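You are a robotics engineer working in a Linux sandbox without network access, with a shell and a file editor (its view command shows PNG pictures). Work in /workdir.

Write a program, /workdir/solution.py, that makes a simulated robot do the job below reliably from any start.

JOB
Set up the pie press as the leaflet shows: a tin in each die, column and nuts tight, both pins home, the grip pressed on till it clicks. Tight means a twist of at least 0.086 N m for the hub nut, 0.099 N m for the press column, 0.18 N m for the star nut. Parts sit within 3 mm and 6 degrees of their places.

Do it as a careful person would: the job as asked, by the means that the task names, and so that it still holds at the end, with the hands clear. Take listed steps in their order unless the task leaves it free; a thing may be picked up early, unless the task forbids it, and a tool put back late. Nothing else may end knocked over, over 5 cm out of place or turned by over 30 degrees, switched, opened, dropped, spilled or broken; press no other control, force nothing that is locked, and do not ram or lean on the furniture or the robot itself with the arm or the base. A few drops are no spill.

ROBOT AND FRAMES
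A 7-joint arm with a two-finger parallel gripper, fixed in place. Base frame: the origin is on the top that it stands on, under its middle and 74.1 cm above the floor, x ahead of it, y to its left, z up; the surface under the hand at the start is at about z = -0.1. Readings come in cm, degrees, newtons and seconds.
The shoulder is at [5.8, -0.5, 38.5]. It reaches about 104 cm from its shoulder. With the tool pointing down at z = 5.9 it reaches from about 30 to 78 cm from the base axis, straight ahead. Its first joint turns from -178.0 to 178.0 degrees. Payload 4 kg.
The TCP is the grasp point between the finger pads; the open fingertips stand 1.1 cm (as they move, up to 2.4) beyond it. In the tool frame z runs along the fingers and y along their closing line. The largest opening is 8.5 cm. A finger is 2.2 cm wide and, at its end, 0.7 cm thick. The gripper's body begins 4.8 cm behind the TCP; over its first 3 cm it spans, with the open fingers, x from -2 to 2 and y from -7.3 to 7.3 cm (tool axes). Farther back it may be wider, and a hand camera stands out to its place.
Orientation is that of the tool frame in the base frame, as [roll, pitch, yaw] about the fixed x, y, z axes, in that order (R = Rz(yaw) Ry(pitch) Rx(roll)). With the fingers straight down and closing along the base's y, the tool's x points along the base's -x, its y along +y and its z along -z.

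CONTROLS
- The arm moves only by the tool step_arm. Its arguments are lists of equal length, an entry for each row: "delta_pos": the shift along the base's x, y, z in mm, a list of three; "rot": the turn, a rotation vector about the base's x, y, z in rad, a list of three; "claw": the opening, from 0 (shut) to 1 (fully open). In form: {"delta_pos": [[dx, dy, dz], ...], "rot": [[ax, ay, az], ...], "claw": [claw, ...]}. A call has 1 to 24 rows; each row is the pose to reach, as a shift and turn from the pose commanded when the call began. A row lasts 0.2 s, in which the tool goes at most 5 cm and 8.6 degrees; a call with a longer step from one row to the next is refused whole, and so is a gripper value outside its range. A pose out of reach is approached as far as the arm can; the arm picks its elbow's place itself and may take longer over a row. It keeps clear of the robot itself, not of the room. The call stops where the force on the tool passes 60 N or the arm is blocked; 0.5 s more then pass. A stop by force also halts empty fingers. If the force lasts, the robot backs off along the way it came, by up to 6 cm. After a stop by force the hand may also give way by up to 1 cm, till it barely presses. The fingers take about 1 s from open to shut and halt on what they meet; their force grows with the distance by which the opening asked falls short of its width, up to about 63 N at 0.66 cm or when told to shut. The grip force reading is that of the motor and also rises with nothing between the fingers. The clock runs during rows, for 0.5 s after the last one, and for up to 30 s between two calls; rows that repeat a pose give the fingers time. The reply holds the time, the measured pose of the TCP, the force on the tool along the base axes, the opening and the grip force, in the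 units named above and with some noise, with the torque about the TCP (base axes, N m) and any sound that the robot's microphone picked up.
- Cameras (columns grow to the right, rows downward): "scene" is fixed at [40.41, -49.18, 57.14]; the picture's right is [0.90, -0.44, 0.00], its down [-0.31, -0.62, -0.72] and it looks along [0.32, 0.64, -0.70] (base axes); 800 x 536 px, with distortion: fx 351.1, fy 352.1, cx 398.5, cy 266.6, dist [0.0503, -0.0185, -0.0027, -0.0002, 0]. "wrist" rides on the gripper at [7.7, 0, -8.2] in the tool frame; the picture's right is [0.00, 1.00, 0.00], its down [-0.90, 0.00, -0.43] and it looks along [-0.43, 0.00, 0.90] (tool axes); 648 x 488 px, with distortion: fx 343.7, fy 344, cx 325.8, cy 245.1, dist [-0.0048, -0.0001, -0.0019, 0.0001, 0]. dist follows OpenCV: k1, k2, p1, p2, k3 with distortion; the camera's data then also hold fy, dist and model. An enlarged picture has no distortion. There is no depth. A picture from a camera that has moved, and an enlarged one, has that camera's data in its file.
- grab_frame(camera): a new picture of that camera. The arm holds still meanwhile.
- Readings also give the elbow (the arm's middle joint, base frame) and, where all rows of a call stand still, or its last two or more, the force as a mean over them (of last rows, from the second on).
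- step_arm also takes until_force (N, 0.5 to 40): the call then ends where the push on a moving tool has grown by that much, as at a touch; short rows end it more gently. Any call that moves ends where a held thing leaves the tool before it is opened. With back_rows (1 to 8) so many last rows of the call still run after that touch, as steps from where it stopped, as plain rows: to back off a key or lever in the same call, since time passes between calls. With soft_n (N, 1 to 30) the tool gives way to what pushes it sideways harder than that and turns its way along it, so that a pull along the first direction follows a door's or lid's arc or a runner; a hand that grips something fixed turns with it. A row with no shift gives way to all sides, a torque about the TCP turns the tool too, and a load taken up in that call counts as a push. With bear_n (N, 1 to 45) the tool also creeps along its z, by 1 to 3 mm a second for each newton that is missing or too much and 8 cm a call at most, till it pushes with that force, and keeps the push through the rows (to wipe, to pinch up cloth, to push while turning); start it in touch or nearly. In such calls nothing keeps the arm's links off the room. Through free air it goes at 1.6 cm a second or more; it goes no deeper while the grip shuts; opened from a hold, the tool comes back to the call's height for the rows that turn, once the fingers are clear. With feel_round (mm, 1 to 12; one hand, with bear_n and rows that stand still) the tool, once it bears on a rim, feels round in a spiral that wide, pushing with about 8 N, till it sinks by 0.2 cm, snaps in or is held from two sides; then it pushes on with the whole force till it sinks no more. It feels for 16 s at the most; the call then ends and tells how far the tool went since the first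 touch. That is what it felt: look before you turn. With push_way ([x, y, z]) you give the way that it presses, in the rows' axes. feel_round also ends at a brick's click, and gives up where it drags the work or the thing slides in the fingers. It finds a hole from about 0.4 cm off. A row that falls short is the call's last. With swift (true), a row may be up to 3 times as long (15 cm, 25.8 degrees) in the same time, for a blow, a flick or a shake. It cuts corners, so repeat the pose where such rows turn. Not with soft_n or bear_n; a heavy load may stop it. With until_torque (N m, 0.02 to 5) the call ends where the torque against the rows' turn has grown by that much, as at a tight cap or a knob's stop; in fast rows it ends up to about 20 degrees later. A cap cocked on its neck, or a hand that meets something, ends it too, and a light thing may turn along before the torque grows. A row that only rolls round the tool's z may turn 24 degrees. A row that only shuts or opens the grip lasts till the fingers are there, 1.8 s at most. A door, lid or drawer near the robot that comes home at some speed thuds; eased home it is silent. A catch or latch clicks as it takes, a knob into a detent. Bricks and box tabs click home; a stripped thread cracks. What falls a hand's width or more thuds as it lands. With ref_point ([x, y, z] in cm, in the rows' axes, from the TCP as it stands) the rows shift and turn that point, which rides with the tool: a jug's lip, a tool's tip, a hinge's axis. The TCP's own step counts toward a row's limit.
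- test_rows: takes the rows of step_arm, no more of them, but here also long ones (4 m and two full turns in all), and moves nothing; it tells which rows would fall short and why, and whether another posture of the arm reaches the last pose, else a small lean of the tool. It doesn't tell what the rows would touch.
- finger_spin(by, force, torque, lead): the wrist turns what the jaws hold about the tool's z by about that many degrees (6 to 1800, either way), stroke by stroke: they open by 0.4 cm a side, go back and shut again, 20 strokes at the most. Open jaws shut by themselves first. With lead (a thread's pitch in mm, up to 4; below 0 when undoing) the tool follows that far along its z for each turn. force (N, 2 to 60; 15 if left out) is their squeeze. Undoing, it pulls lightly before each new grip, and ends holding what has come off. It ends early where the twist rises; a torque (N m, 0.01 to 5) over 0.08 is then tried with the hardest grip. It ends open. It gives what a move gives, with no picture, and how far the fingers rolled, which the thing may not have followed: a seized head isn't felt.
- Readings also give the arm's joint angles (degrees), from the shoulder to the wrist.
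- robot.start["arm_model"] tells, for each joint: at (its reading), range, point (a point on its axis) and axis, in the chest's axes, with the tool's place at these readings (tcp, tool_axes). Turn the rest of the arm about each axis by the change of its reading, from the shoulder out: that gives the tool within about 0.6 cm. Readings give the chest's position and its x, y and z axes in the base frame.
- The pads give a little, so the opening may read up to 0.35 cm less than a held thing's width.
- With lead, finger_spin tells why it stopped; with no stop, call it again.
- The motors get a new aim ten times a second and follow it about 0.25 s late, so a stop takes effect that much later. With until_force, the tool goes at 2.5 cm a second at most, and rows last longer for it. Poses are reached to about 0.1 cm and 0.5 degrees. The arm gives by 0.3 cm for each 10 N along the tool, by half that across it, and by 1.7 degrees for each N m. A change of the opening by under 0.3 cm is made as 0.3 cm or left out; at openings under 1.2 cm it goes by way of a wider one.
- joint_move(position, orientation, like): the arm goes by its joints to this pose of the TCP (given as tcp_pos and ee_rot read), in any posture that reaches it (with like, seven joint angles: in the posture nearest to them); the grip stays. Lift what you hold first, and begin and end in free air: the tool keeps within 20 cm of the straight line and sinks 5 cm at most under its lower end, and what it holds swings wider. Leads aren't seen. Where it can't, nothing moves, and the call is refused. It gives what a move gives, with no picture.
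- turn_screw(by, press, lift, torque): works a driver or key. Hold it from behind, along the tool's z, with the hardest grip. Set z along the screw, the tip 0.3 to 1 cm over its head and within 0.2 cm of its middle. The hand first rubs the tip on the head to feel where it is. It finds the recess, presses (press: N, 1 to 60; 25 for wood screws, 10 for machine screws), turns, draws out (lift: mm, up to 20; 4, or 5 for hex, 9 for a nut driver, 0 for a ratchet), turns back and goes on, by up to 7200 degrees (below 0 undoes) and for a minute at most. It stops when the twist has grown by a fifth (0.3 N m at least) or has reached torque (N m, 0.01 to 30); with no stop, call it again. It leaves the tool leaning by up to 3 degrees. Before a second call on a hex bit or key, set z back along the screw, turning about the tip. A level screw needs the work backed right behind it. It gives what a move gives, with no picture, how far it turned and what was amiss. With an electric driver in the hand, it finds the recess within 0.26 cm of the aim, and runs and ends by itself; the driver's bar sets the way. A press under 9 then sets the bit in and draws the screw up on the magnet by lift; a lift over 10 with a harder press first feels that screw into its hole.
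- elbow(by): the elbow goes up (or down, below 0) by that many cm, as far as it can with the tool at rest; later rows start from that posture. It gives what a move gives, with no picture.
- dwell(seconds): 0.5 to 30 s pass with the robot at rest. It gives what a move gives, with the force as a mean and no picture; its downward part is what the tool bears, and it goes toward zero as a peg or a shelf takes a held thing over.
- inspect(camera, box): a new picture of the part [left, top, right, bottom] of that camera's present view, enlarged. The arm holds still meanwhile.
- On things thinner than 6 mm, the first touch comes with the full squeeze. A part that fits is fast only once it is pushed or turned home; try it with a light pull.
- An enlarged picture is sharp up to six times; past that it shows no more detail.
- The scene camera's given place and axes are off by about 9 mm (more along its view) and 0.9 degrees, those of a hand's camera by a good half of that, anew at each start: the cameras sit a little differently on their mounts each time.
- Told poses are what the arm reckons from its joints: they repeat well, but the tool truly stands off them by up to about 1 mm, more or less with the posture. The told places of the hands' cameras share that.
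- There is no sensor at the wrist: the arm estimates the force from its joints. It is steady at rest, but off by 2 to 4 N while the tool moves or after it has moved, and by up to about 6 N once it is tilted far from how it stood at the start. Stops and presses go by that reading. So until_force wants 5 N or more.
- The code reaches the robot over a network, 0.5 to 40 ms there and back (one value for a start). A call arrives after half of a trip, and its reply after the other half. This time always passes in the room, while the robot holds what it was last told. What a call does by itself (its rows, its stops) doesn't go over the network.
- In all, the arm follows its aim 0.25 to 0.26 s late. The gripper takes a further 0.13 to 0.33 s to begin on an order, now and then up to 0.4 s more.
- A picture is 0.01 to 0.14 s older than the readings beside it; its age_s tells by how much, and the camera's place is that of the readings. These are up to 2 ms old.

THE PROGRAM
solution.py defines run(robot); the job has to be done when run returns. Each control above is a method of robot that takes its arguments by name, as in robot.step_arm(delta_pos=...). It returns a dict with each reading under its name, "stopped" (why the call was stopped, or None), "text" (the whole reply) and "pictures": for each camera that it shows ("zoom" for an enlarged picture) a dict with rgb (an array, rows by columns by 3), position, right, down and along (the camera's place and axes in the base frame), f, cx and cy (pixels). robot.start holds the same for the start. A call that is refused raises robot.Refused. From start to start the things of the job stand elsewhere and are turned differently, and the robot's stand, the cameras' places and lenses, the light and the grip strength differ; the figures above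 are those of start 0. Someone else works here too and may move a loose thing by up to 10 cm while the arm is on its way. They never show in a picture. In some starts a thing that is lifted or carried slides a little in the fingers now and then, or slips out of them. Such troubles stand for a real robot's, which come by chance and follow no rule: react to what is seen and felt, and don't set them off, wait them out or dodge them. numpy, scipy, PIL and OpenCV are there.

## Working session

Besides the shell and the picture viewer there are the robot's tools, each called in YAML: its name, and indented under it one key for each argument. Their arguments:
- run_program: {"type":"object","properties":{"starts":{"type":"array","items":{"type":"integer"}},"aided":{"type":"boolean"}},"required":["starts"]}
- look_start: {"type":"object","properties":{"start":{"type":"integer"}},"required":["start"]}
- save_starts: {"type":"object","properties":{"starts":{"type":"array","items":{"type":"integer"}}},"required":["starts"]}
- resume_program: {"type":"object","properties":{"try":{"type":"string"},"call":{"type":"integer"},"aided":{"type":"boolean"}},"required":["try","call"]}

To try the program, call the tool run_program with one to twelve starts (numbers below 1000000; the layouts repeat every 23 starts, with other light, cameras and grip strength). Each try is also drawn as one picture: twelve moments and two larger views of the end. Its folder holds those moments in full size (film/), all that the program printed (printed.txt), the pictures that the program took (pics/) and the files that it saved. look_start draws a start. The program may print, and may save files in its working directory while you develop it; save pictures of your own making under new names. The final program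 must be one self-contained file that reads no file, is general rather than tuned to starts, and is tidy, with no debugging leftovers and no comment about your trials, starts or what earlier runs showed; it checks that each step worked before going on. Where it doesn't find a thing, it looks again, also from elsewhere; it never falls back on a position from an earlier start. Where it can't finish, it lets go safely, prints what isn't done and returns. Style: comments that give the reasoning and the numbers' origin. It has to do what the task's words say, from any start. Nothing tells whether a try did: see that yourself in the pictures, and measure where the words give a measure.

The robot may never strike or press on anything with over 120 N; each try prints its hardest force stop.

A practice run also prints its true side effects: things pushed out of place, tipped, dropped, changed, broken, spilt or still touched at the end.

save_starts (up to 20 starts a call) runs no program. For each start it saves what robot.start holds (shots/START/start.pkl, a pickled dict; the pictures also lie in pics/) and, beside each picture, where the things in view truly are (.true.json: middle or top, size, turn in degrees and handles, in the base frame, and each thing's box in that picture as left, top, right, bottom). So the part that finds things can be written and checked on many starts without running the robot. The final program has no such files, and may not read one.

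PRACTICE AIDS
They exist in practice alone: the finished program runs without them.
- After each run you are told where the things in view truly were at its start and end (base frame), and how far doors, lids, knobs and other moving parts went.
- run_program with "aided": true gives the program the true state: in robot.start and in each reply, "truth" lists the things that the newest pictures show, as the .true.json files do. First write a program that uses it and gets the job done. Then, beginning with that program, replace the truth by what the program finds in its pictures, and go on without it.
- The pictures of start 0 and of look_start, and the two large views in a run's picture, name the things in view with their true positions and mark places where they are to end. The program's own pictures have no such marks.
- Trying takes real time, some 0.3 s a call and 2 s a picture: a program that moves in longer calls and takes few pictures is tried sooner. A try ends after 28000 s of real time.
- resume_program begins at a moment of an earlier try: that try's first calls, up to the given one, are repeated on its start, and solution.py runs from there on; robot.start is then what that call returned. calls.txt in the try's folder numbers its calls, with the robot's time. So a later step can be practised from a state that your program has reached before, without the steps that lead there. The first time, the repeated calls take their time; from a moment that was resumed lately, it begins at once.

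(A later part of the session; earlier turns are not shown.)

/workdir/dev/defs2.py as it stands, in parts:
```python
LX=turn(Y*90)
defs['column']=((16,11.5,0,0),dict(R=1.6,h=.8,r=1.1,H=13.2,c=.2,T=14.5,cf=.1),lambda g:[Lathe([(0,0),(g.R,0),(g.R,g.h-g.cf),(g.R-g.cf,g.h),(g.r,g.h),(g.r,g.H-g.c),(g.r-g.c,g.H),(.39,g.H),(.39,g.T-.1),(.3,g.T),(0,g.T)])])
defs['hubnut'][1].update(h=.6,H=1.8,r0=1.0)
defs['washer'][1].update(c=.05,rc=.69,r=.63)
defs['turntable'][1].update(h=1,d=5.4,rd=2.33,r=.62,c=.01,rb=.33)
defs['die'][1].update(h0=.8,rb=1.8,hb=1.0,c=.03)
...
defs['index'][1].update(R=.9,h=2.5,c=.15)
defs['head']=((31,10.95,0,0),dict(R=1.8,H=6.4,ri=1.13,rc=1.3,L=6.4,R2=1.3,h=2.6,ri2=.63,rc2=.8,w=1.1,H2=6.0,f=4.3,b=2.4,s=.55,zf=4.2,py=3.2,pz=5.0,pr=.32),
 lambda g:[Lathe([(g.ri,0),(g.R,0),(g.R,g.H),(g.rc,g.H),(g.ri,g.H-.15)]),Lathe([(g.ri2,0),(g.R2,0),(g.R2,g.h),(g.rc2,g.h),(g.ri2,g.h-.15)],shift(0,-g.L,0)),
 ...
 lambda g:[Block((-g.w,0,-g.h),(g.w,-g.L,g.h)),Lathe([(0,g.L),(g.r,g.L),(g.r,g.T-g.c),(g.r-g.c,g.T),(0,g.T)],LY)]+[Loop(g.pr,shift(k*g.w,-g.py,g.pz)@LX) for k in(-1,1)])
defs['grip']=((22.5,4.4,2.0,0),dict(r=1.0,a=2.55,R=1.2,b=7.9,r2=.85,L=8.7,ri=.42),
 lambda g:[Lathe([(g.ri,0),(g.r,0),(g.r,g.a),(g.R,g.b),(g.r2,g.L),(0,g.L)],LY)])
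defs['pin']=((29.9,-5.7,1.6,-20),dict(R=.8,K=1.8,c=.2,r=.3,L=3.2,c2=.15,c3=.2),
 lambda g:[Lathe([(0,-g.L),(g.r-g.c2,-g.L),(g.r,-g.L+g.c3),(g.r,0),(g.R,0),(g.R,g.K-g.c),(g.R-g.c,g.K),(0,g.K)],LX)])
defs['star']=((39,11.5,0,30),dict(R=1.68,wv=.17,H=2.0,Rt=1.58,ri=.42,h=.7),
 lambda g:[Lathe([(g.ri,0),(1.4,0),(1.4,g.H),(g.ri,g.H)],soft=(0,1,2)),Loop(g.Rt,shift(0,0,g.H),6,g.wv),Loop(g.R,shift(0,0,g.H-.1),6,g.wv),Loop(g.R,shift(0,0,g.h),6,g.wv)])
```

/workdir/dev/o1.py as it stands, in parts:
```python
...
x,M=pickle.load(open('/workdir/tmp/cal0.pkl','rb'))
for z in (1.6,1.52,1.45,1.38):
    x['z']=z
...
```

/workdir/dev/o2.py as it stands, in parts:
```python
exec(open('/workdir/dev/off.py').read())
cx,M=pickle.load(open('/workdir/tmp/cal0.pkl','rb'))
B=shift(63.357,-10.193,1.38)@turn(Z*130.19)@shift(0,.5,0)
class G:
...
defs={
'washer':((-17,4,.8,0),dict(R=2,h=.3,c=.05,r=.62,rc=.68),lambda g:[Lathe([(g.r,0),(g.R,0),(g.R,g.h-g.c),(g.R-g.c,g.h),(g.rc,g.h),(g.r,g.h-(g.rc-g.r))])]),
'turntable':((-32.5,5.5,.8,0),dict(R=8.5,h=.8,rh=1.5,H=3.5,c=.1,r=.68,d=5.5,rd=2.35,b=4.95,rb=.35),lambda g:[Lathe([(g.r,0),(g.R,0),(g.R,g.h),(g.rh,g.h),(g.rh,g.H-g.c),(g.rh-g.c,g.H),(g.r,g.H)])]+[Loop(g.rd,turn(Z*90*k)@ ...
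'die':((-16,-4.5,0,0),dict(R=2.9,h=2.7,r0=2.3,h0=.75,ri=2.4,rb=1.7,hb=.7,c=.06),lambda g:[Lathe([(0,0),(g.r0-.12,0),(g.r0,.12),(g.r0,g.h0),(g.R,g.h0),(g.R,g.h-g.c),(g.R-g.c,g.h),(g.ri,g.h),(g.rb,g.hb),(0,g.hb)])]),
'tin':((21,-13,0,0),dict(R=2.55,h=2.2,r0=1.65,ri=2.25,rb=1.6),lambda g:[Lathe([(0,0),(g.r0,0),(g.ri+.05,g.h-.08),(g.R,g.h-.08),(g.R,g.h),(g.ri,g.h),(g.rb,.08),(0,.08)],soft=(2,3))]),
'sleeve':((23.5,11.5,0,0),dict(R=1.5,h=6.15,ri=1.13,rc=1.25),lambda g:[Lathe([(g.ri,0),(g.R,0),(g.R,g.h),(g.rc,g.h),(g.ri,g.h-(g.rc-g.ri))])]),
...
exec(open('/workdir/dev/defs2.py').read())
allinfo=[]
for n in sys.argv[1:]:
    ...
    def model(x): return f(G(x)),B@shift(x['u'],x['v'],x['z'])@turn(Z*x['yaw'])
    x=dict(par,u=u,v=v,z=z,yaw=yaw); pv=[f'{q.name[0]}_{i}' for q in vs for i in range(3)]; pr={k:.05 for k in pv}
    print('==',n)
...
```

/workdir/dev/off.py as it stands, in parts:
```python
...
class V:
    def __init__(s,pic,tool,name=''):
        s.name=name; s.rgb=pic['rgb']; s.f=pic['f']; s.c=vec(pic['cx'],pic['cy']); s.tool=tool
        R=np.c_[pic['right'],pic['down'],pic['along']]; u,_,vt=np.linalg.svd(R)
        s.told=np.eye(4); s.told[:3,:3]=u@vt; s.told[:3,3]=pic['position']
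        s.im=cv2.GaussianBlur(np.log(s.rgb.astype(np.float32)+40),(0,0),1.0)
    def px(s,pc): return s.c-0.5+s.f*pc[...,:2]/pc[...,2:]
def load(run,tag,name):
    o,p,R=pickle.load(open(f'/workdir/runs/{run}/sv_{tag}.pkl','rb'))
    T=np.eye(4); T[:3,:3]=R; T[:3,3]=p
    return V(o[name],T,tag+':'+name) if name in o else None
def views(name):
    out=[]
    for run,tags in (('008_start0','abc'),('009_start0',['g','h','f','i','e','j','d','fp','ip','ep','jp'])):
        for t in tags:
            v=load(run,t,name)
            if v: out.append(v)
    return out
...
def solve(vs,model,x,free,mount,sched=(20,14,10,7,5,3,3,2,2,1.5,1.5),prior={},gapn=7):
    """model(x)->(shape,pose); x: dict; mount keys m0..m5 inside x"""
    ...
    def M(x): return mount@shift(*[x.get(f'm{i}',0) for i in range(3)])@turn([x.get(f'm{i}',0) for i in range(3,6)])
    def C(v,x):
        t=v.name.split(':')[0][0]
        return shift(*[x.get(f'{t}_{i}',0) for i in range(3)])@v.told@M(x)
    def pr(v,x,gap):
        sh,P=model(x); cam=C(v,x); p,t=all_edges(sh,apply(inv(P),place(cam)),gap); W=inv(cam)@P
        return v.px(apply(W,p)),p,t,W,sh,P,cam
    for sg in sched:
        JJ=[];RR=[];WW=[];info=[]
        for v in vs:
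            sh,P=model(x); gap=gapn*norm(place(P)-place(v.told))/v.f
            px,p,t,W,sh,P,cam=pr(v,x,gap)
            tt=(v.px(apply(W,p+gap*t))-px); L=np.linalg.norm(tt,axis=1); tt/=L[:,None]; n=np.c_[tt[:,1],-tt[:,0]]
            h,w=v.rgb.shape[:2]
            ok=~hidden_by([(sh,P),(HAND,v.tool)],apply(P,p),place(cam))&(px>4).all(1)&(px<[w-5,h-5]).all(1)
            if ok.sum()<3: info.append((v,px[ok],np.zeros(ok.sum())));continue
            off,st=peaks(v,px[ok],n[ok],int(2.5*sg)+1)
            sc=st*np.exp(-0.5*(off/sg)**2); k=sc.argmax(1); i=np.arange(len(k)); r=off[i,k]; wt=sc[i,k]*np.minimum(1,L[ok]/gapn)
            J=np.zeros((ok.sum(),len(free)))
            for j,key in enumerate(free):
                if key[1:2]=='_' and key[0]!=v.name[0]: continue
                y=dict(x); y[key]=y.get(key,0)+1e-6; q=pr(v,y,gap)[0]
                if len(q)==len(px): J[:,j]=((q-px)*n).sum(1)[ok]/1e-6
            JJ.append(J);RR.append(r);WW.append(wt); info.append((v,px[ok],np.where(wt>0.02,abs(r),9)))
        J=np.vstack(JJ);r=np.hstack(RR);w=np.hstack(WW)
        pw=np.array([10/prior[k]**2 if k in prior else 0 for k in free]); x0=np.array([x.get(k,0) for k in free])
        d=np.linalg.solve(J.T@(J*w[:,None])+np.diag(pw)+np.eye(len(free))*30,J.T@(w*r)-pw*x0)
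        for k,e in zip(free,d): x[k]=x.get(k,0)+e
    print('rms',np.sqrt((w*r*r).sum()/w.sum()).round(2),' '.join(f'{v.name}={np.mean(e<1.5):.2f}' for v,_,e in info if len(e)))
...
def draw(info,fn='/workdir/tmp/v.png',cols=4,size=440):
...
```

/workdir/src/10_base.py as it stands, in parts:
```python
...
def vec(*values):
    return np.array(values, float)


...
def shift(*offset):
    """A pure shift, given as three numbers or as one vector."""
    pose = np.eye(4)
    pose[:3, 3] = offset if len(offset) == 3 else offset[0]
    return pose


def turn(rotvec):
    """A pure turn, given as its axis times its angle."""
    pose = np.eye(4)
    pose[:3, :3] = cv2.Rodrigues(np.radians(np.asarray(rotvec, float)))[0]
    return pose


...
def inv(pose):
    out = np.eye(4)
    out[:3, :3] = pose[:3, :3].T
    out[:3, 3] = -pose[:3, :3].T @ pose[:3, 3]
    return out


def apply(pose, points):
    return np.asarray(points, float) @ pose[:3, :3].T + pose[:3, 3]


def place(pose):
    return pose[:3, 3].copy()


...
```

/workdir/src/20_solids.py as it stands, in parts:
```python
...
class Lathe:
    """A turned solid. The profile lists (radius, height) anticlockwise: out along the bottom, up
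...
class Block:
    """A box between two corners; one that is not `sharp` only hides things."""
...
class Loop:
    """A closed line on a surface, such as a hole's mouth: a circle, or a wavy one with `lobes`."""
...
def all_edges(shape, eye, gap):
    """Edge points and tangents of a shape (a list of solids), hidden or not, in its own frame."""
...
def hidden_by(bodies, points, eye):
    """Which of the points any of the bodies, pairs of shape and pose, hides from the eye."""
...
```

View /workdir/tmp/v.png

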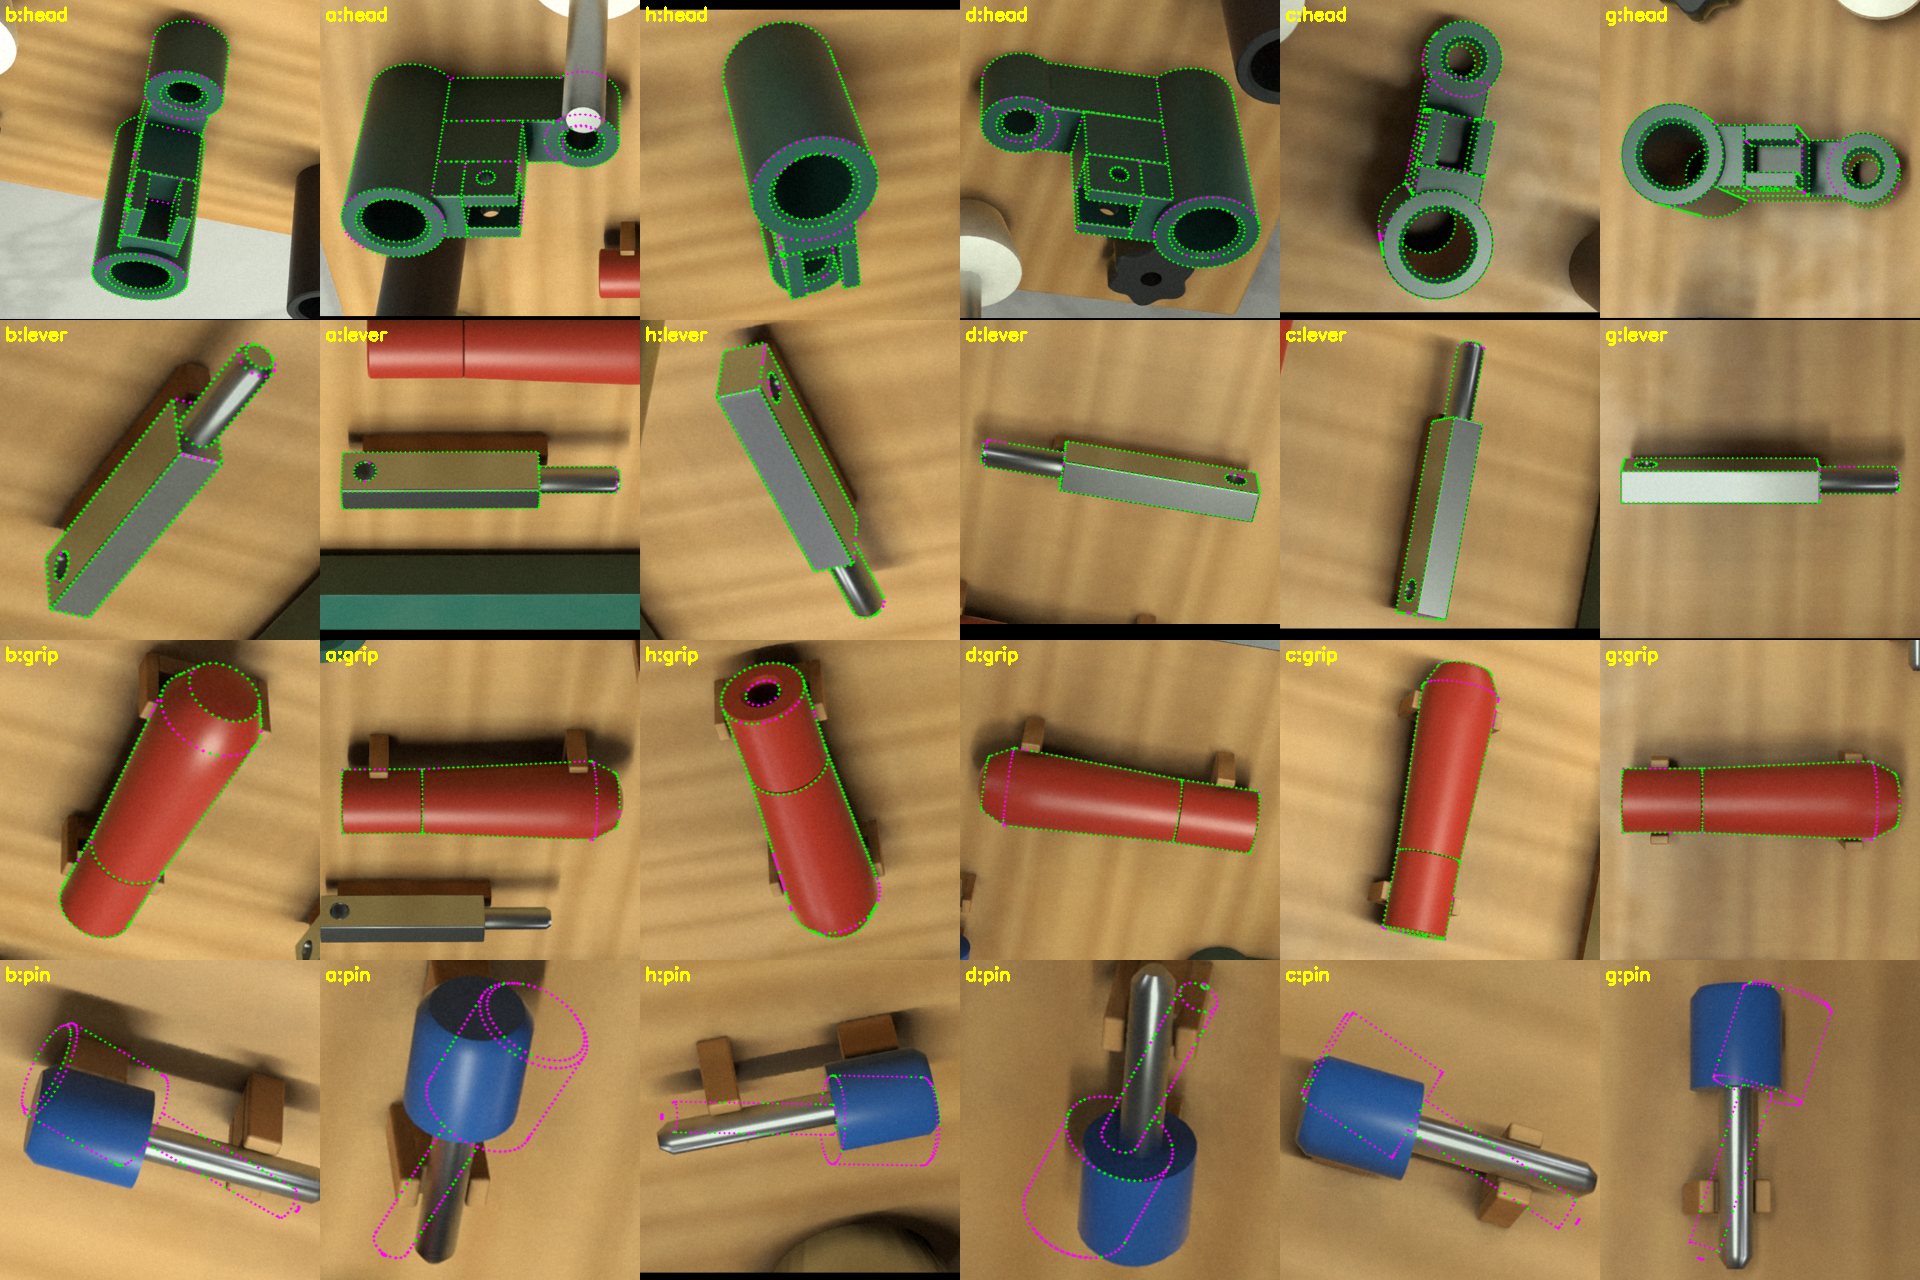

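```bash
cd /workdir; sed -i "s/defs\['pin'\]=((29.9,-5.7,1.6,-20)/defs['pin']=((30,-5.45,1.55,0)/; s/R2=1.3,h=2.6/R2=1.4,h=2.35/; s/zf=4.2,py=3.2,pz=5.0/zf=4.4,py=3.2,pz=5.2/; s/((22.5,4.4,2.0,0),dict(r=1.0,a=2.55,R=1.2,b=7.9,r2=.85,L=8.7/((22.55,4.24,1.8,0),dict(r=1.05,a=2.57,R=1.3,b=8.1,r2=.9,L=8.9/" dev/defs2.py
python3 - <<'E'
s=open('/workdir/dev/off.py').read()
s=s.replace("np.log(s.rgb.astype(np.float32)+40)","s.rgb.astype(np.float32)/130")
s=s.replace("def px(s,pc): return s.c-0.5+s.f*pc[...,:2]/pc[...,2:]","def px(s,pc,k=0,k2=0): return s.c-0.5+s.f*(1+vec(k,k+k2)/100)*pc[...,:2]/pc[...,2:]")
s=s.replace("return v.px(apply(W,p)),p","return v.px(apply(W,p),x.get('fk',0),x.get('fk2',0)),p").replace("v.px(apply(W,p+gap*t))","v.px(apply(W,p+gap*t),x.get('fk',0),x.get('fk2',0))")
s=s.replace("sh,P=model(x)","sh,P=(v.model if hasattr(v,'model') else model)(x)")
s=s.replace("if key[1:2]=='_' and key[0]!=v.name[0]: continue","if (key[1:2]=='_' and key[0]!=v.name[0]) or ('.' in key and key.split('.')[0]!=v.part): continue")
s=s.replace("@v.told@M(x)\n","@v.told@turn([x.get(f'{t}_{i}',0) for i in range(3,6)])@M(x)\n")
open('/workdir/dev/off.py','w').write(s)
E
cat > dev/o3.py <<'E'
src=open('/workdir/dev/o2.py').read(); exec(src[:src.index('allinfo=[]')])
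import io,contextlib
X0={k:v for k,v in cx.items() if k[0]=='m' and len(k)==2}; VS=[]; free=[]; ov=[]
for n in defs:
    (u,v,z,yaw),par,f=defs[n]; vs=views(n)
    if n in('washer','turntable','die','hubnut'): vs=[q for q in vs if q.name[0] in 'fiej']
    def model(x): return f(G(x)),B@shift(x['u'],x['v'],x['z'])@turn(Z*x['yaw'])
    x=dict(par,u=u,v=v,z=z,yaw=yaw); pv=[f'{q.name[0]}_{i}' for q in vs for i in range(3)]; pr={k:.05 for k in pv}
    fr=['u','v']+(['yaw'] if n in('turntable','head','lever','grip','pin','star') else [])+(['z'] if z else [])+list(par)
    with contextlib.redirect_stdout(io.StringIO()):
        x,info,_=solve(vs,model,x,['u','v']+pv,M,sched=(25,18,14,10,7,7),prior=pr)
        x,info,_=solve(vs,model,x,fr+pv,M,sched=(6,5,4,3,3,2),prior=pr)
    for k in x:
        if k[1:2]!='_': X0[n+'.'+k]=x[k]
    free+=[n+'.'+k for k in fr]
    def mk(n,f):
        def m(x):
            g=G({k.split('.')[1]:v for k,v in x.items() if k.startswith(n+'.')})
            return f(g),B@turn([x.get('tx',0),x.get('ty',0),0])@shift(g.u,g.v,g.z+x.get('bz',0))@turn(Z*g.yaw)
        return m
    for q in vs: q.model=mk(n,f); q.part=n
    VS+=vs
pl=lambda g:[Block((-9.5,-9.5,0),(9.5,14.5,1.5)),Loop(.8,shift(g.b,-g.b,1.5)),Loop(.365,shift(g.b,-g.b,1.5)),Lathe([(0,1.5),(.6,1.5),(.6,g.zs-.15),(.45,g.zs),(.39,g.zs),(.39,g.zt-.1),(.3,g.zt),(0,g.zt)]),Lathe([(0,1.5),(.49,1.5),(.49,g.zc-.11),(.4,g.zc),(0,g.zc)],shift(0,g.vc,0))]
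vs=[v for v in sum([views(n) for n in ['c0','c1','c2','c3','spindle','stud','bush']],[]) if v.name[0] in 'fiej']
for q in vs: q.model=mk('plate',pl); q.part='plate'
VS+=vs
for k,v in dict(u=0,v=.05,z=0,yaw=0,b=4.95,zs=5.35,zt=6.5,zc=2.9,vc=11.8).items():
    X0['plate.'+k]=v
    if k!='z': free.append('plate.'+k)
pv=[f'{t}_{i}' for t in 'abcghfiejd' for i in range(6)]; pr={k:.04 for k in pv}
m=[f'm{i}' for i in range(6)]
with contextlib.redirect_stdout(io.StringIO()):
    x,info,_=solve(VS,None,X0,pv+m+['bz'],np.eye(4),sched=(8,5,4),prior=pr)
for extra in ([],['fk','fk2','tx','ty']):
    o=io.StringIO()
    with contextlib.redirect_stdout(o):
        x,info,_=solve(VS,None,x,free+pv+m+['bz']+extra,np.eye(4),sched=(4,3,3,2,2,2),prior=pr)
    print(o.getvalue()[:9],{k:round(float(x[k]),3) for k in m+['bz']+extra})
    print(np.array([x[k] for k in pv]).reshape(-1,6).T)
    if not extra:
        for n in list(defs)+['plate']: print(n,' '.join(f"{k.split('.')[1]}={v:.3f}" for k,v in x.items() if k.startswith(n+'.')))
draw([i for i in info if i[0].name in('a:star','h:star','b:pin','h:column','f:hubnut','f:die')],cols=6,size=320)
E
time python3 dev/o3.py
```

```text
rms 0.87  {'m0': 0.228, 'm1': -0.114, 'm2': -0.26, 'm3': 0.254, 'm4': -0.011, 'm5': 0.145, 'bz': 0.086}
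[[-0.035 -0.062  0.019  0.016  0.048 -0.065  0.038  0.022  0.005  0.015]
 [-0.018 -0.022 -0.014 -0.008  0.021  0.05   0.013 -0.028 -0.034  0.04 ]
 [ 0.02  -0.055  0.038  0.028  0.03  -0.054 -0.002 -0.007 -0.027  0.029]
 [-0.005  0.02  -0.006 -0.002 -0.031 -0.022 -0.062  0.03   0.038  0.039]
 [-0.007 -0.034  0.004  0.021 -0.021 -0.043  0.028  0.024 -0.001  0.028]
 [-0.01   0.011  0.054  0.028 -0.026 -0.003 -0.094  0.061  0.009 -0.03 ]]
washer R=2.001 h=0.248 c=0.057 r=0.636 rc=0.705 u=-17.079 v=4.096 z=0.591 yaw=0.000
turntable R=8.496 h=1.029 rh=1.464 H=3.489 c=-0.049 r=0.616 d=5.404 rd=2.335 b=4.952 rb=0.331 u=-32.558 v=5.596 z=0.538 yaw=-0.007
die R=2.860 h=2.442 r0=2.542 h0=0.553 ri=2.370 rb=1.830 hb=0.932 c=0.004 u=-16.071 v=-4.414 z=0.000 yaw=0.000
tin R=2.690 h=2.110 r0=1.765 ri=2.384 rb=1.658 u=21.041 v=-12.863 z=0.000 yaw=0.000
sleeve R=1.586 h=6.060 ri=1.132 rc=1.240 u=23.524 v=11.526 z=0.000 yaw=0.000
punch R=2.145 h=2.524 r0=1.448 r=0.592 H=9.516 c=0.115 u=38.959 v=4.058 z=0.000 yaw=0.000
column R=1.674 h=0.753 r=1.087 H=13.209 c=0.207 T=14.463 cf=0.031 u=16.062 v=11.534 z=0.000 yaw=0.000
index R=0.890 h=2.527 r=0.797 H=4.300 c=0.151 u=13.585 v=-12.364 z=0.000 yaw=0.000
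hubnut R=1.465 h=0.398 r0=1.175 H=1.554 ri=0.433 Rt=1.371 u=-17.065 v=11.577 z=0.000 yaw=0.000
head R=1.773 H=6.309 ri=1.125 rc=1.271 L=6.376 R2=1.385 h=2.290 ri2=0.637 rc2=0.836 w=1.082 H2=5.990 f=4.281 b=2.412 s=0.577 zf=4.367 py=3.206 pz=5.140 pr=0.316 u=30.991 v=11.034 z=0.000 yaw=-0.012
lever w=0.479 h=0.692 L=5.855 T=8.255 r=0.393 c=0.113 py=0.690 pr=0.339 pz=-0.013 u=15.547 v=5.249 z=1.405 yaw=0.041
grip r=1.047 a=2.582 R=1.276 b=8.120 r2=0.892 L=8.855 ri=0.429 u=22.591 v=4.243 z=1.702 yaw=0.090
pin R=0.791 K=1.797 c=0.150 r=0.299 L=3.189 c2=0.155 c3=0.202 u=29.993 v=-5.400 z=1.512 yaw=0.018
star R=1.741 wv=0.057 H=1.758 Rt=1.666 ri=0.425 h=0.494 u=38.993 v=11.530 z=0.000 yaw=29.862
plate u=-0.062 v=0.072 z=0.000 yaw=-0.003 b=4.962 zs=5.369 zt=6.516 zc=2.813 vc=11.812
rms 0.85  {'m0': 0.247, 'm1': -0.112, 'm2': -0.293, 'm3': 0.261, 'm4': -0.041, 'm5': 0.162, 'bz': 0.059, 'fk': 0.183, 'fk2': 0.037, 'tx': -0.003, 'ty': -0.104}
[[-0.032 -0.066  0.018  0.021  0.05  -0.07   0.035  0.03   0.005  0.009]
 [-0.019 -0.024 -0.012 -0.006  0.022  0.052  0.005 -0.027 -0.03   0.039]
 [ 0.033 -0.064  0.043  0.034  0.031 -0.057  0.001 -0.012 -0.029  0.021]
 [-0.003  0.003  0.003  0.01  -0.045  0.011 -0.042  0.024  0.033  0.006]
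 [ 0.    -0.045 -0.005  0.017 -0.001 -0.039  0.038  0.009  0.002  0.024]
 [-0.019 -0.017  0.058  0.032 -0.009 -0.006 -0.087  0.051  0.017 -0.019]]
real	0m32.511s
user	0m36.703s
sys	0m0.936s
```

View /workdir/tmp/v.png

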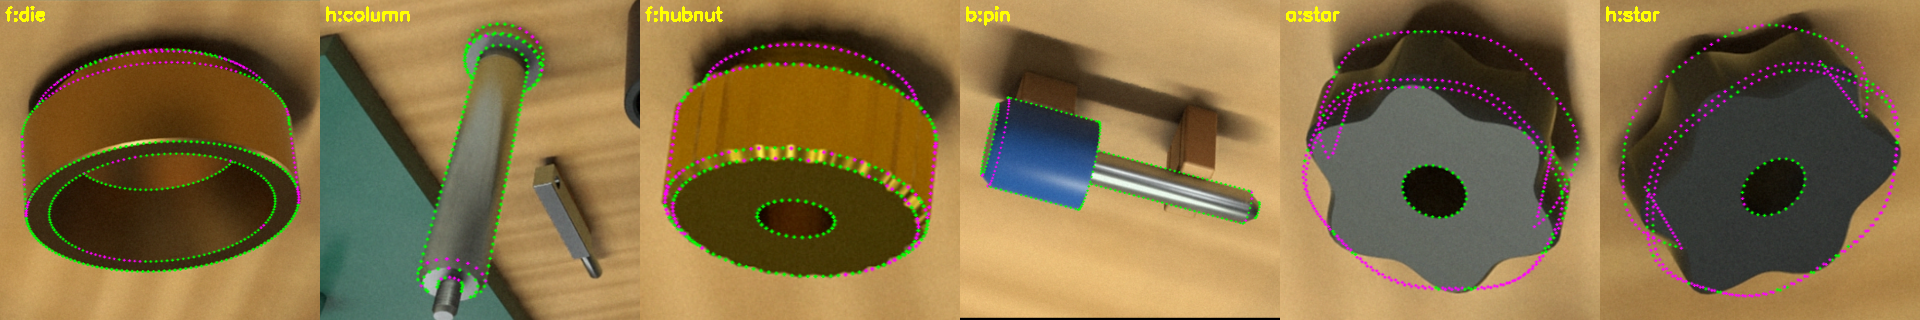

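```bash
cd /workdir; sed -i "s/for z in (1.6,1.52,1.45,1.38):/for z in (1.68,):/" dev/o1.py; python3 dev/o1.py | tail -1; sed -i "s/defs\['star'\]=((39,11.5,0,30),dict(R=1.68,wv=.17,H=2.0,Rt=1.58,ri=.42,h=.7)/defs['star']=((39,11.5,0,0),dict(R=1.72,wv=.15,H=1.8,Rt=1.62,ri=.42,h=.6)/; s/R=1.6,h=.8,r=1.1/R=1.7,h=.8,r=1.1/" dev/defs2.py; sed -i "s/dict(u=0,v=.05,z=0,/dict(u=0,v=.05,z=0.3,/; s/if k!='z': free/free/" dev/o3.py; python3 dev/o3.py
```

```text
{'x': 62.92, 'y': -10.558, 'yaw': 130.099, 'zs': 5.371, 'zt': 6.54, 'zc': 2.918, 'vc': 11.813, 'm0': 0.277, 'm1': -0.139, 'm2': -0.466, 'm3': 0.137, 'm4': -0.108, 'm5': 0.207} [-0.03, -0.02, 0.03, 0.03, 0.02, 0.02, 0.0, 0.01, -0.03, 0.01, -0.01, -0.01]
rms 0.83  {'m0': 0.232, 'm1': -0.097, 'm2': -0.425, 'm3': 0.262, 'm4': -0.024, 'm5': 0.148, 'bz': 0.024}
[[-0.053 -0.042  0.032  0.012  0.036 -0.007  0.034 -0.016 -0.01   0.015]
 [ 0.011  0.001 -0.021  0.003 -0.001 -0.003  0.022 -0.01  -0.008  0.007]
 [ 0.006 -0.076  0.037 -0.004  0.011  0.007  0.01   0.002 -0.01   0.017]
 [ 0.011  0.022 -0.026 -0.008 -0.015 -0.04  -0.056  0.013  0.029  0.071]
 [ 0.002 -0.015 -0.014  0.029 -0.01  -0.043  0.036  0.018 -0.002 -0.001]
 [ 0.006  0.009  0.039  0.021 -0.017 -0.009 -0.095  0.062  0.013 -0.028]]
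washer R=2.001 h=0.248 c=0.058 r=0.637 rc=0.705 u=-17.033 v=4.093 z=0.826 yaw=0.000
turntable R=8.495 h=1.029 rh=1.460 H=3.536 c=-0.000 r=0.617 d=5.401 rd=2.335 b=4.952 rb=0.331 u=-32.502 v=5.594 z=0.778 yaw=-0.014
die R=2.860 h=2.673 r0=2.296 h0=0.784 ri=2.370 rb=1.830 hb=1.163 c=0.004 u=-16.027 v=-4.417 z=0.000 yaw=0.000
tin R=2.703 h=2.128 r0=1.767 ri=2.396 rb=1.670 u=21.012 v=-12.939 z=0.000 yaw=0.000
sleeve R=1.593 h=6.097 ri=1.137 rc=1.246 u=23.506 v=11.566 z=0.000 yaw=0.000
punch R=2.156 h=2.543 r0=1.450 r=0.595 H=9.575 c=0.115 u=39.017 v=4.059 z=0.000 yaw=0.000
column R=1.674 h=0.769 r=1.091 H=13.288 c=0.210 T=14.551 cf=0.022 u=16.010 v=11.577 z=0.000 yaw=0.000
index R=0.900 h=2.478 r=0.794 H=4.325 c=0.146 u=13.516 v=-12.437 z=0.000 yaw=0.000
hubnut R=1.466 h=0.632 r0=0.921 H=1.787 ri=0.432 Rt=1.372 u=-17.019 v=11.578 z=0.000 yaw=0.000
head R=1.782 H=6.345 ri=1.131 rc=1.277 L=6.405 R2=1.391 h=2.307 ri2=0.640 rc2=0.840 w=1.088 H2=6.026 f=4.303 b=2.422 s=0.577 zf=4.395 py=3.225 pz=5.172 pr=0.318 u=31.011 v=11.070 z=0.000 yaw=-0.016
lever w=0.477 h=0.706 L=5.883 T=8.295 r=0.396 c=0.115 py=0.693 pr=0.334 pz=-0.007 u=15.494 v=5.261 z=1.423 yaw=0.029
grip r=1.052 a=2.592 R=1.283 b=8.157 r2=0.896 L=8.895 ri=0.390 u=22.569 v=4.247 z=1.718 yaw=0.093
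pin R=0.795 K=1.806 c=0.152 r=0.301 L=3.205 c2=0.157 c3=0.203 u=30.007 v=-5.442 z=1.529 yaw=0.008
star R=1.625 wv=0.173 H=1.748 Rt=1.536 ri=0.434 h=0.594 u=39.019 v=11.563 z=0.000 yaw=-0.013
plate u=-0.015 v=0.067 z=0.236 yaw=-0.015 b=4.962 zs=5.369 zt=6.564 zc=2.929 vc=11.805
rms 0.82  {'m0': 0.252, 'm1': -0.1, 'm2': -0.447, 'm3': 0.265, 'm4': -0.056, 'm5': 0.176, 'bz': 0.003, 'fk': 0.183, 'fk2': 0.043, 'tx': -0.008, 'ty': -0.112}
[[-0.047 -0.048  0.024  0.015  0.037 -0.014  0.029 -0.007 -0.009  0.019]
 [ 0.01  -0.006 -0.021  0.005  0.004  0.003  0.016 -0.013 -0.006  0.009]
 [ 0.019 -0.087  0.044  0.006  0.009  0.006  0.014 -0.003 -0.019  0.01 ]
 [ 0.014  0.002 -0.013  0.007 -0.033  0.003 -0.038  0.015  0.021  0.023]
 [ 0.005 -0.034 -0.021  0.023  0.009 -0.039  0.05  -0.002 -0.001  0.01 ]
 [-0.004 -0.02   0.038  0.032 -0.004 -0.01  -0.086  0.05   0.017 -0.014]]
```

View /workdir/tmp/v.png

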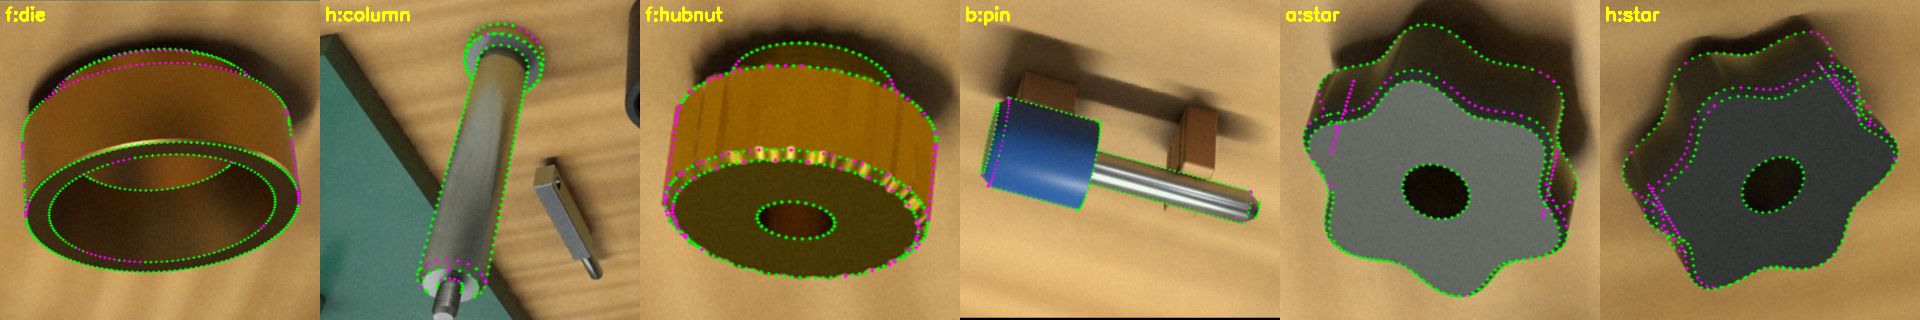

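```bash
cd /workdir
cat > src/30_kit.py <<'E'


# ---------------------------------------------------------------------------
# The kit. Sizes were measured by fitting these solids to enlarged pictures
# taken from several sides. The press frame has its origin at the spindle's
# foot on the base plate, y toward the column's stud and z up. Each part's own
# z is its axis and points up when the part stands as in the leaflet.
# ---------------------------------------------------------------------------

BOARD = -1.8            # top of the wooden board that the parts lie on
BOARD_LOW, BOARD_HIGH = vec(-43.0, -17.5), vec(43.0, 16.0)
COLUMN_Y = 11.8         # stud for the column
DIE_RING = 5.4          # radius on which the turntable carries the dies
BUSH = vec(4.95, -4.95, 0)      # hole in the plate for the index pin
PIVOT = vec(0, -3.22, 5.19)     # cross hole of the head, in the head's frame
Z_TO_X, Z_TO_FRONT = turn(90 * Y), turn(90 * X)

PLATE = [Block((-9.5, -9.5, -1.5), (9.5, 14.5, 0)), Loop(0.8, shift(BUSH)), Loop(0.365, shift(BUSH))]
SPINDLE = [Lathe([(0, 0), (0.6, 0), (0.6, 3.72), (0.45, 3.87), (0.39, 3.87), (0.39, 4.96), (0.3, 5.06),
                  (0, 5.06)], soft=(2, 4))]
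STUD = [Lathe([(0, 0), (0.49, 0), (0.49, 1.31), (0.4, 1.42), (0, 1.42)], shift(0, COLUMN_Y, 0))]

COLUMN = [Lathe([(0, 0), (1.69, 0), (1.69, 0.79), (1.095, 0.79), (1.095, 13.1), (0.89, 13.31), (0.39, 13.31),
                 (0.39, 14.47), (0.3, 14.57), (0, 14.57)], soft=(4,))]
SLEEVE = [Lathe([(1.135, 0), (1.6, 0), (1.6, 6.13), (1.25, 6.13), (1.135, 6.02)])]
WASHER = [Lathe([(0.635, 0), (2.0, 0), (2.0, 0.19), (1.945, 0.25), (0.705, 0.25), (0.635, 0.18)])]
TURNTABLE = ([Lathe([(0.62, 0), (8.5, 0), (8.5, 1.0), (1.48, 1.0), (1.48, 3.5), (0.62, 3.5)])]
             + [Loop(2.335, turn(90 * k * Z) @ shift(DIE_RING, 0, 1.0)) for k in range(4)]
             + [Loop(0.33, turn(90 * k * Z) @ shift(BUSH + Z)) for k in range(4)])
HUB_NUT = [Lathe([(0.43, 0), (0.92, 0), (0.92, 0.63), (1.47, 0.63), (1.47, 1.72), (1.375, 1.8), (0.43, 1.8)])]
INDEX_PIN = [Lathe([(0, 0), (0.15, 0), (0.3, 0.2), (0.3, 2.4), (0.8, 2.4), (0.8, 4.05), (0.65, 4.2), (0, 4.2)],
                   soft=(2, 5))]
DIE = [Lathe([(0, 0), (2.18, 0), (2.3, 0.12), (2.3, 0.8), (2.87, 0.8), (2.87, 2.69), (2.37, 2.69),
              (1.83, 1.18), (0, 1.18)])]
TIN = [Lathe([(0, 0), (1.73, 0), (2.44, 2.08), (2.7, 2.08), (2.7, 2.16), (2.395, 2.16), (1.67, 0.08),
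              (0, 0.08)], soft=(2, 3))]
PUNCH = [Lathe([(0, 0), (1.45, 0), (2.155, 2.56), (0.6, 2.56), (0.6, 9.48), (0.48, 9.6), (0, 9.6)], soft=(4,))]
HEAD = ([Lathe([(1.13, 0), (1.79, 0), (1.79, 6.37), (1.28, 6.37), (1.13, 6.22)]),
         Lathe([(0.64, 0), (1.395, 0), (1.395, 2.33), (0.84, 2.33), (0.64, 2.16)], shift(0, -6.4, 0)),
         Block((-1.09, -1.42, 0), (1.09, -5.55, 2.33)), Block((-1.09, -1.42, 2.33), (1.09, -4.3, 4.42)),
         Block((-1.09, -1.42, 4.42), (1.09, -2.42, 6.05))]
        + [Block((side * 0.575, -2.42, 4.42), (side * 1.09, -4.3, 6.05)) for side in (-1, 1)]
        + [Loop(0.32, shift(PIVOT + side * 1.09 * X) @ Z_TO_X) for side in (-1, 1)])
STAR_NUT = [Lathe([(0.43, 0), (0.9, 0), (0.9, 0.24), (1.45, 0.48), (1.45, 0.72), (1.45, 0.96), (1.45, 1.2),
                   (1.45, 1.44), (1.45, 1.66), (1.36, 1.78), (0.43, 1.78)], soft=range(2, 10)),
            Loop(1.536, shift(1.78 * Z), 6, 0.173), Loop(1.625, shift(1.68 * Z), 6, 0.173),
            Loop(1.625, shift(0.61 * Z), 6, 0.173)]
# The lever's origin is its cross hole; it points along -y, as it does in the press.
LEVER = ([Block((-0.48, 0.7, -0.7), (0.48, -5.2, 0.7)),
          Lathe([(0, 5.2), (0.4, 5.2), (0.4, 7.48), (0.28, 7.6), (0, 7.6)], Z_TO_FRONT, soft=(2,))]
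         + [Loop(0.335, shift(side * 0.48 * X) @ Z_TO_X) for side in (-1, 1)])
# The pivot pin's origin is its tip, the grip's is its mouth.
PIVOT_PIN = [Lathe([(0, 0), (0.145, 0), (0.3, 0.2), (0.3, 3.2), (0.8, 3.2), (0.8, 4.85), (0.645, 5.0), (0, 5.0)],
                   soft=(2, 5))]
GRIP = [Lathe([(0.41, 0), (1.05, 0), (1.05, 2.59), (1.285, 8.16), (0.895, 8.9), (0, 8.9), (0, 2.59),
               (0.41, 2.59)], soft=(3, 7))]


# ---------------------------------------------------------------------------
# The hand, as boxes in the tool frame.
# ---------------------------------------------------------------------------

FULL_OPENING = 8.5


def fingertip(opening):
    """How far the fingertips stand beyond the TCP. They swing on 5.75 cm links, which gives
    the stated 1.1 cm when open and 2.4 cm when nearly shut."""
    return np.sqrt(5.75 ** 2 - (opening / 2 - 0.57) ** 2) - 3.3


def hand_shape(opening):
    half, tip = opening / 2, fingertip(opening)
    boxes = [((-2.0, -7.3, -10.0), (2.0, 7.3, -4.8)),       # body with the finger links
             ((-3.8, -2.7, -15.0), (3.8, 2.7, -7.6)),       # round housing, as two boxes
             ((-2.7, -3.8, -15.0), (2.7, 3.8, -7.6)),
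             ((-4.6, -3.3, -35.0), (4.6, 3.3, -14.0)),      # wrist, likewise
             ((-3.3, -4.6, -35.0), (3.3, 4.6, -14.0)),
             ((-6.4, -2.0, -12.5), (-3.0, 2.0, -6.6)),      # block opposite the camera
             ((3.0, -2.4, -14.0), (10.6, 2.4, -7.2)),       # hand camera on its bracket
             ((3.0, -4.6, -19.0), (8.5, 4.6, -13.0))]       # housing on the wrist
    for side in (-1, 1):
        boxes += [((-1.1, side * half, tip - 3.8), (1.1, side * (half + 0.75), tip)),
                  ((-1.1, side * half, tip - 3.8), (1.1, side * (half + 1.3), tip - 2.2)),
                  ((-1.95, side * (half + 0.15), -4.8), (1.95, side * (half + 1.4), tip - 3.8)),
                  ((-1.4, side * (half + 1.4), -4.8), (1.4, side * (half + 3.15), tip - 3.8))]
    return [Block(low, high, sharp=False) for low, high in boxes]
E
cat > dev/o4.py <<'E'
exec(open('/workdir/dev/off.py').read()); exec(open('/workdir/src/30_kit.py').read())
ims=[]
R0=np.diag([-1.,1,-1,1])
for n,az,w in(('s1',-115,8.53),('s0.3',-115,2.51),('side',-205,0)):
    v=load('009_start0','hand',n); T=shift(54.94,-11.94,24.01)@turn(Z*az)@R0
    cam=v.told@shift(*eval(sys.argv[1])); im=np.uint8(255*(v.rgb/255.)**.55)
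    for b in hand_shape(w):
        b.sharp=True
    sh=hand_shape(w)
    for b in sh: b.sharp=True
    p,_=all_edges(sh,np.zeros(3),.15); p=apply(T,p); p=p[~hidden_by([(sh,T)],p,place(cam))]
    for q in v.px(apply(inv(cam),p)): cv2.circle(im,(int(q[0]),int(q[1])),1,(255,0,0),-1)
    ims.append(im[:,130:690])
Image.fromarray(np.hstack(ims)).save('/workdir/tmp/v.png')
E
python3 dev/o4.py "(-0.5,0,0)"
```

```text
(no output)
```

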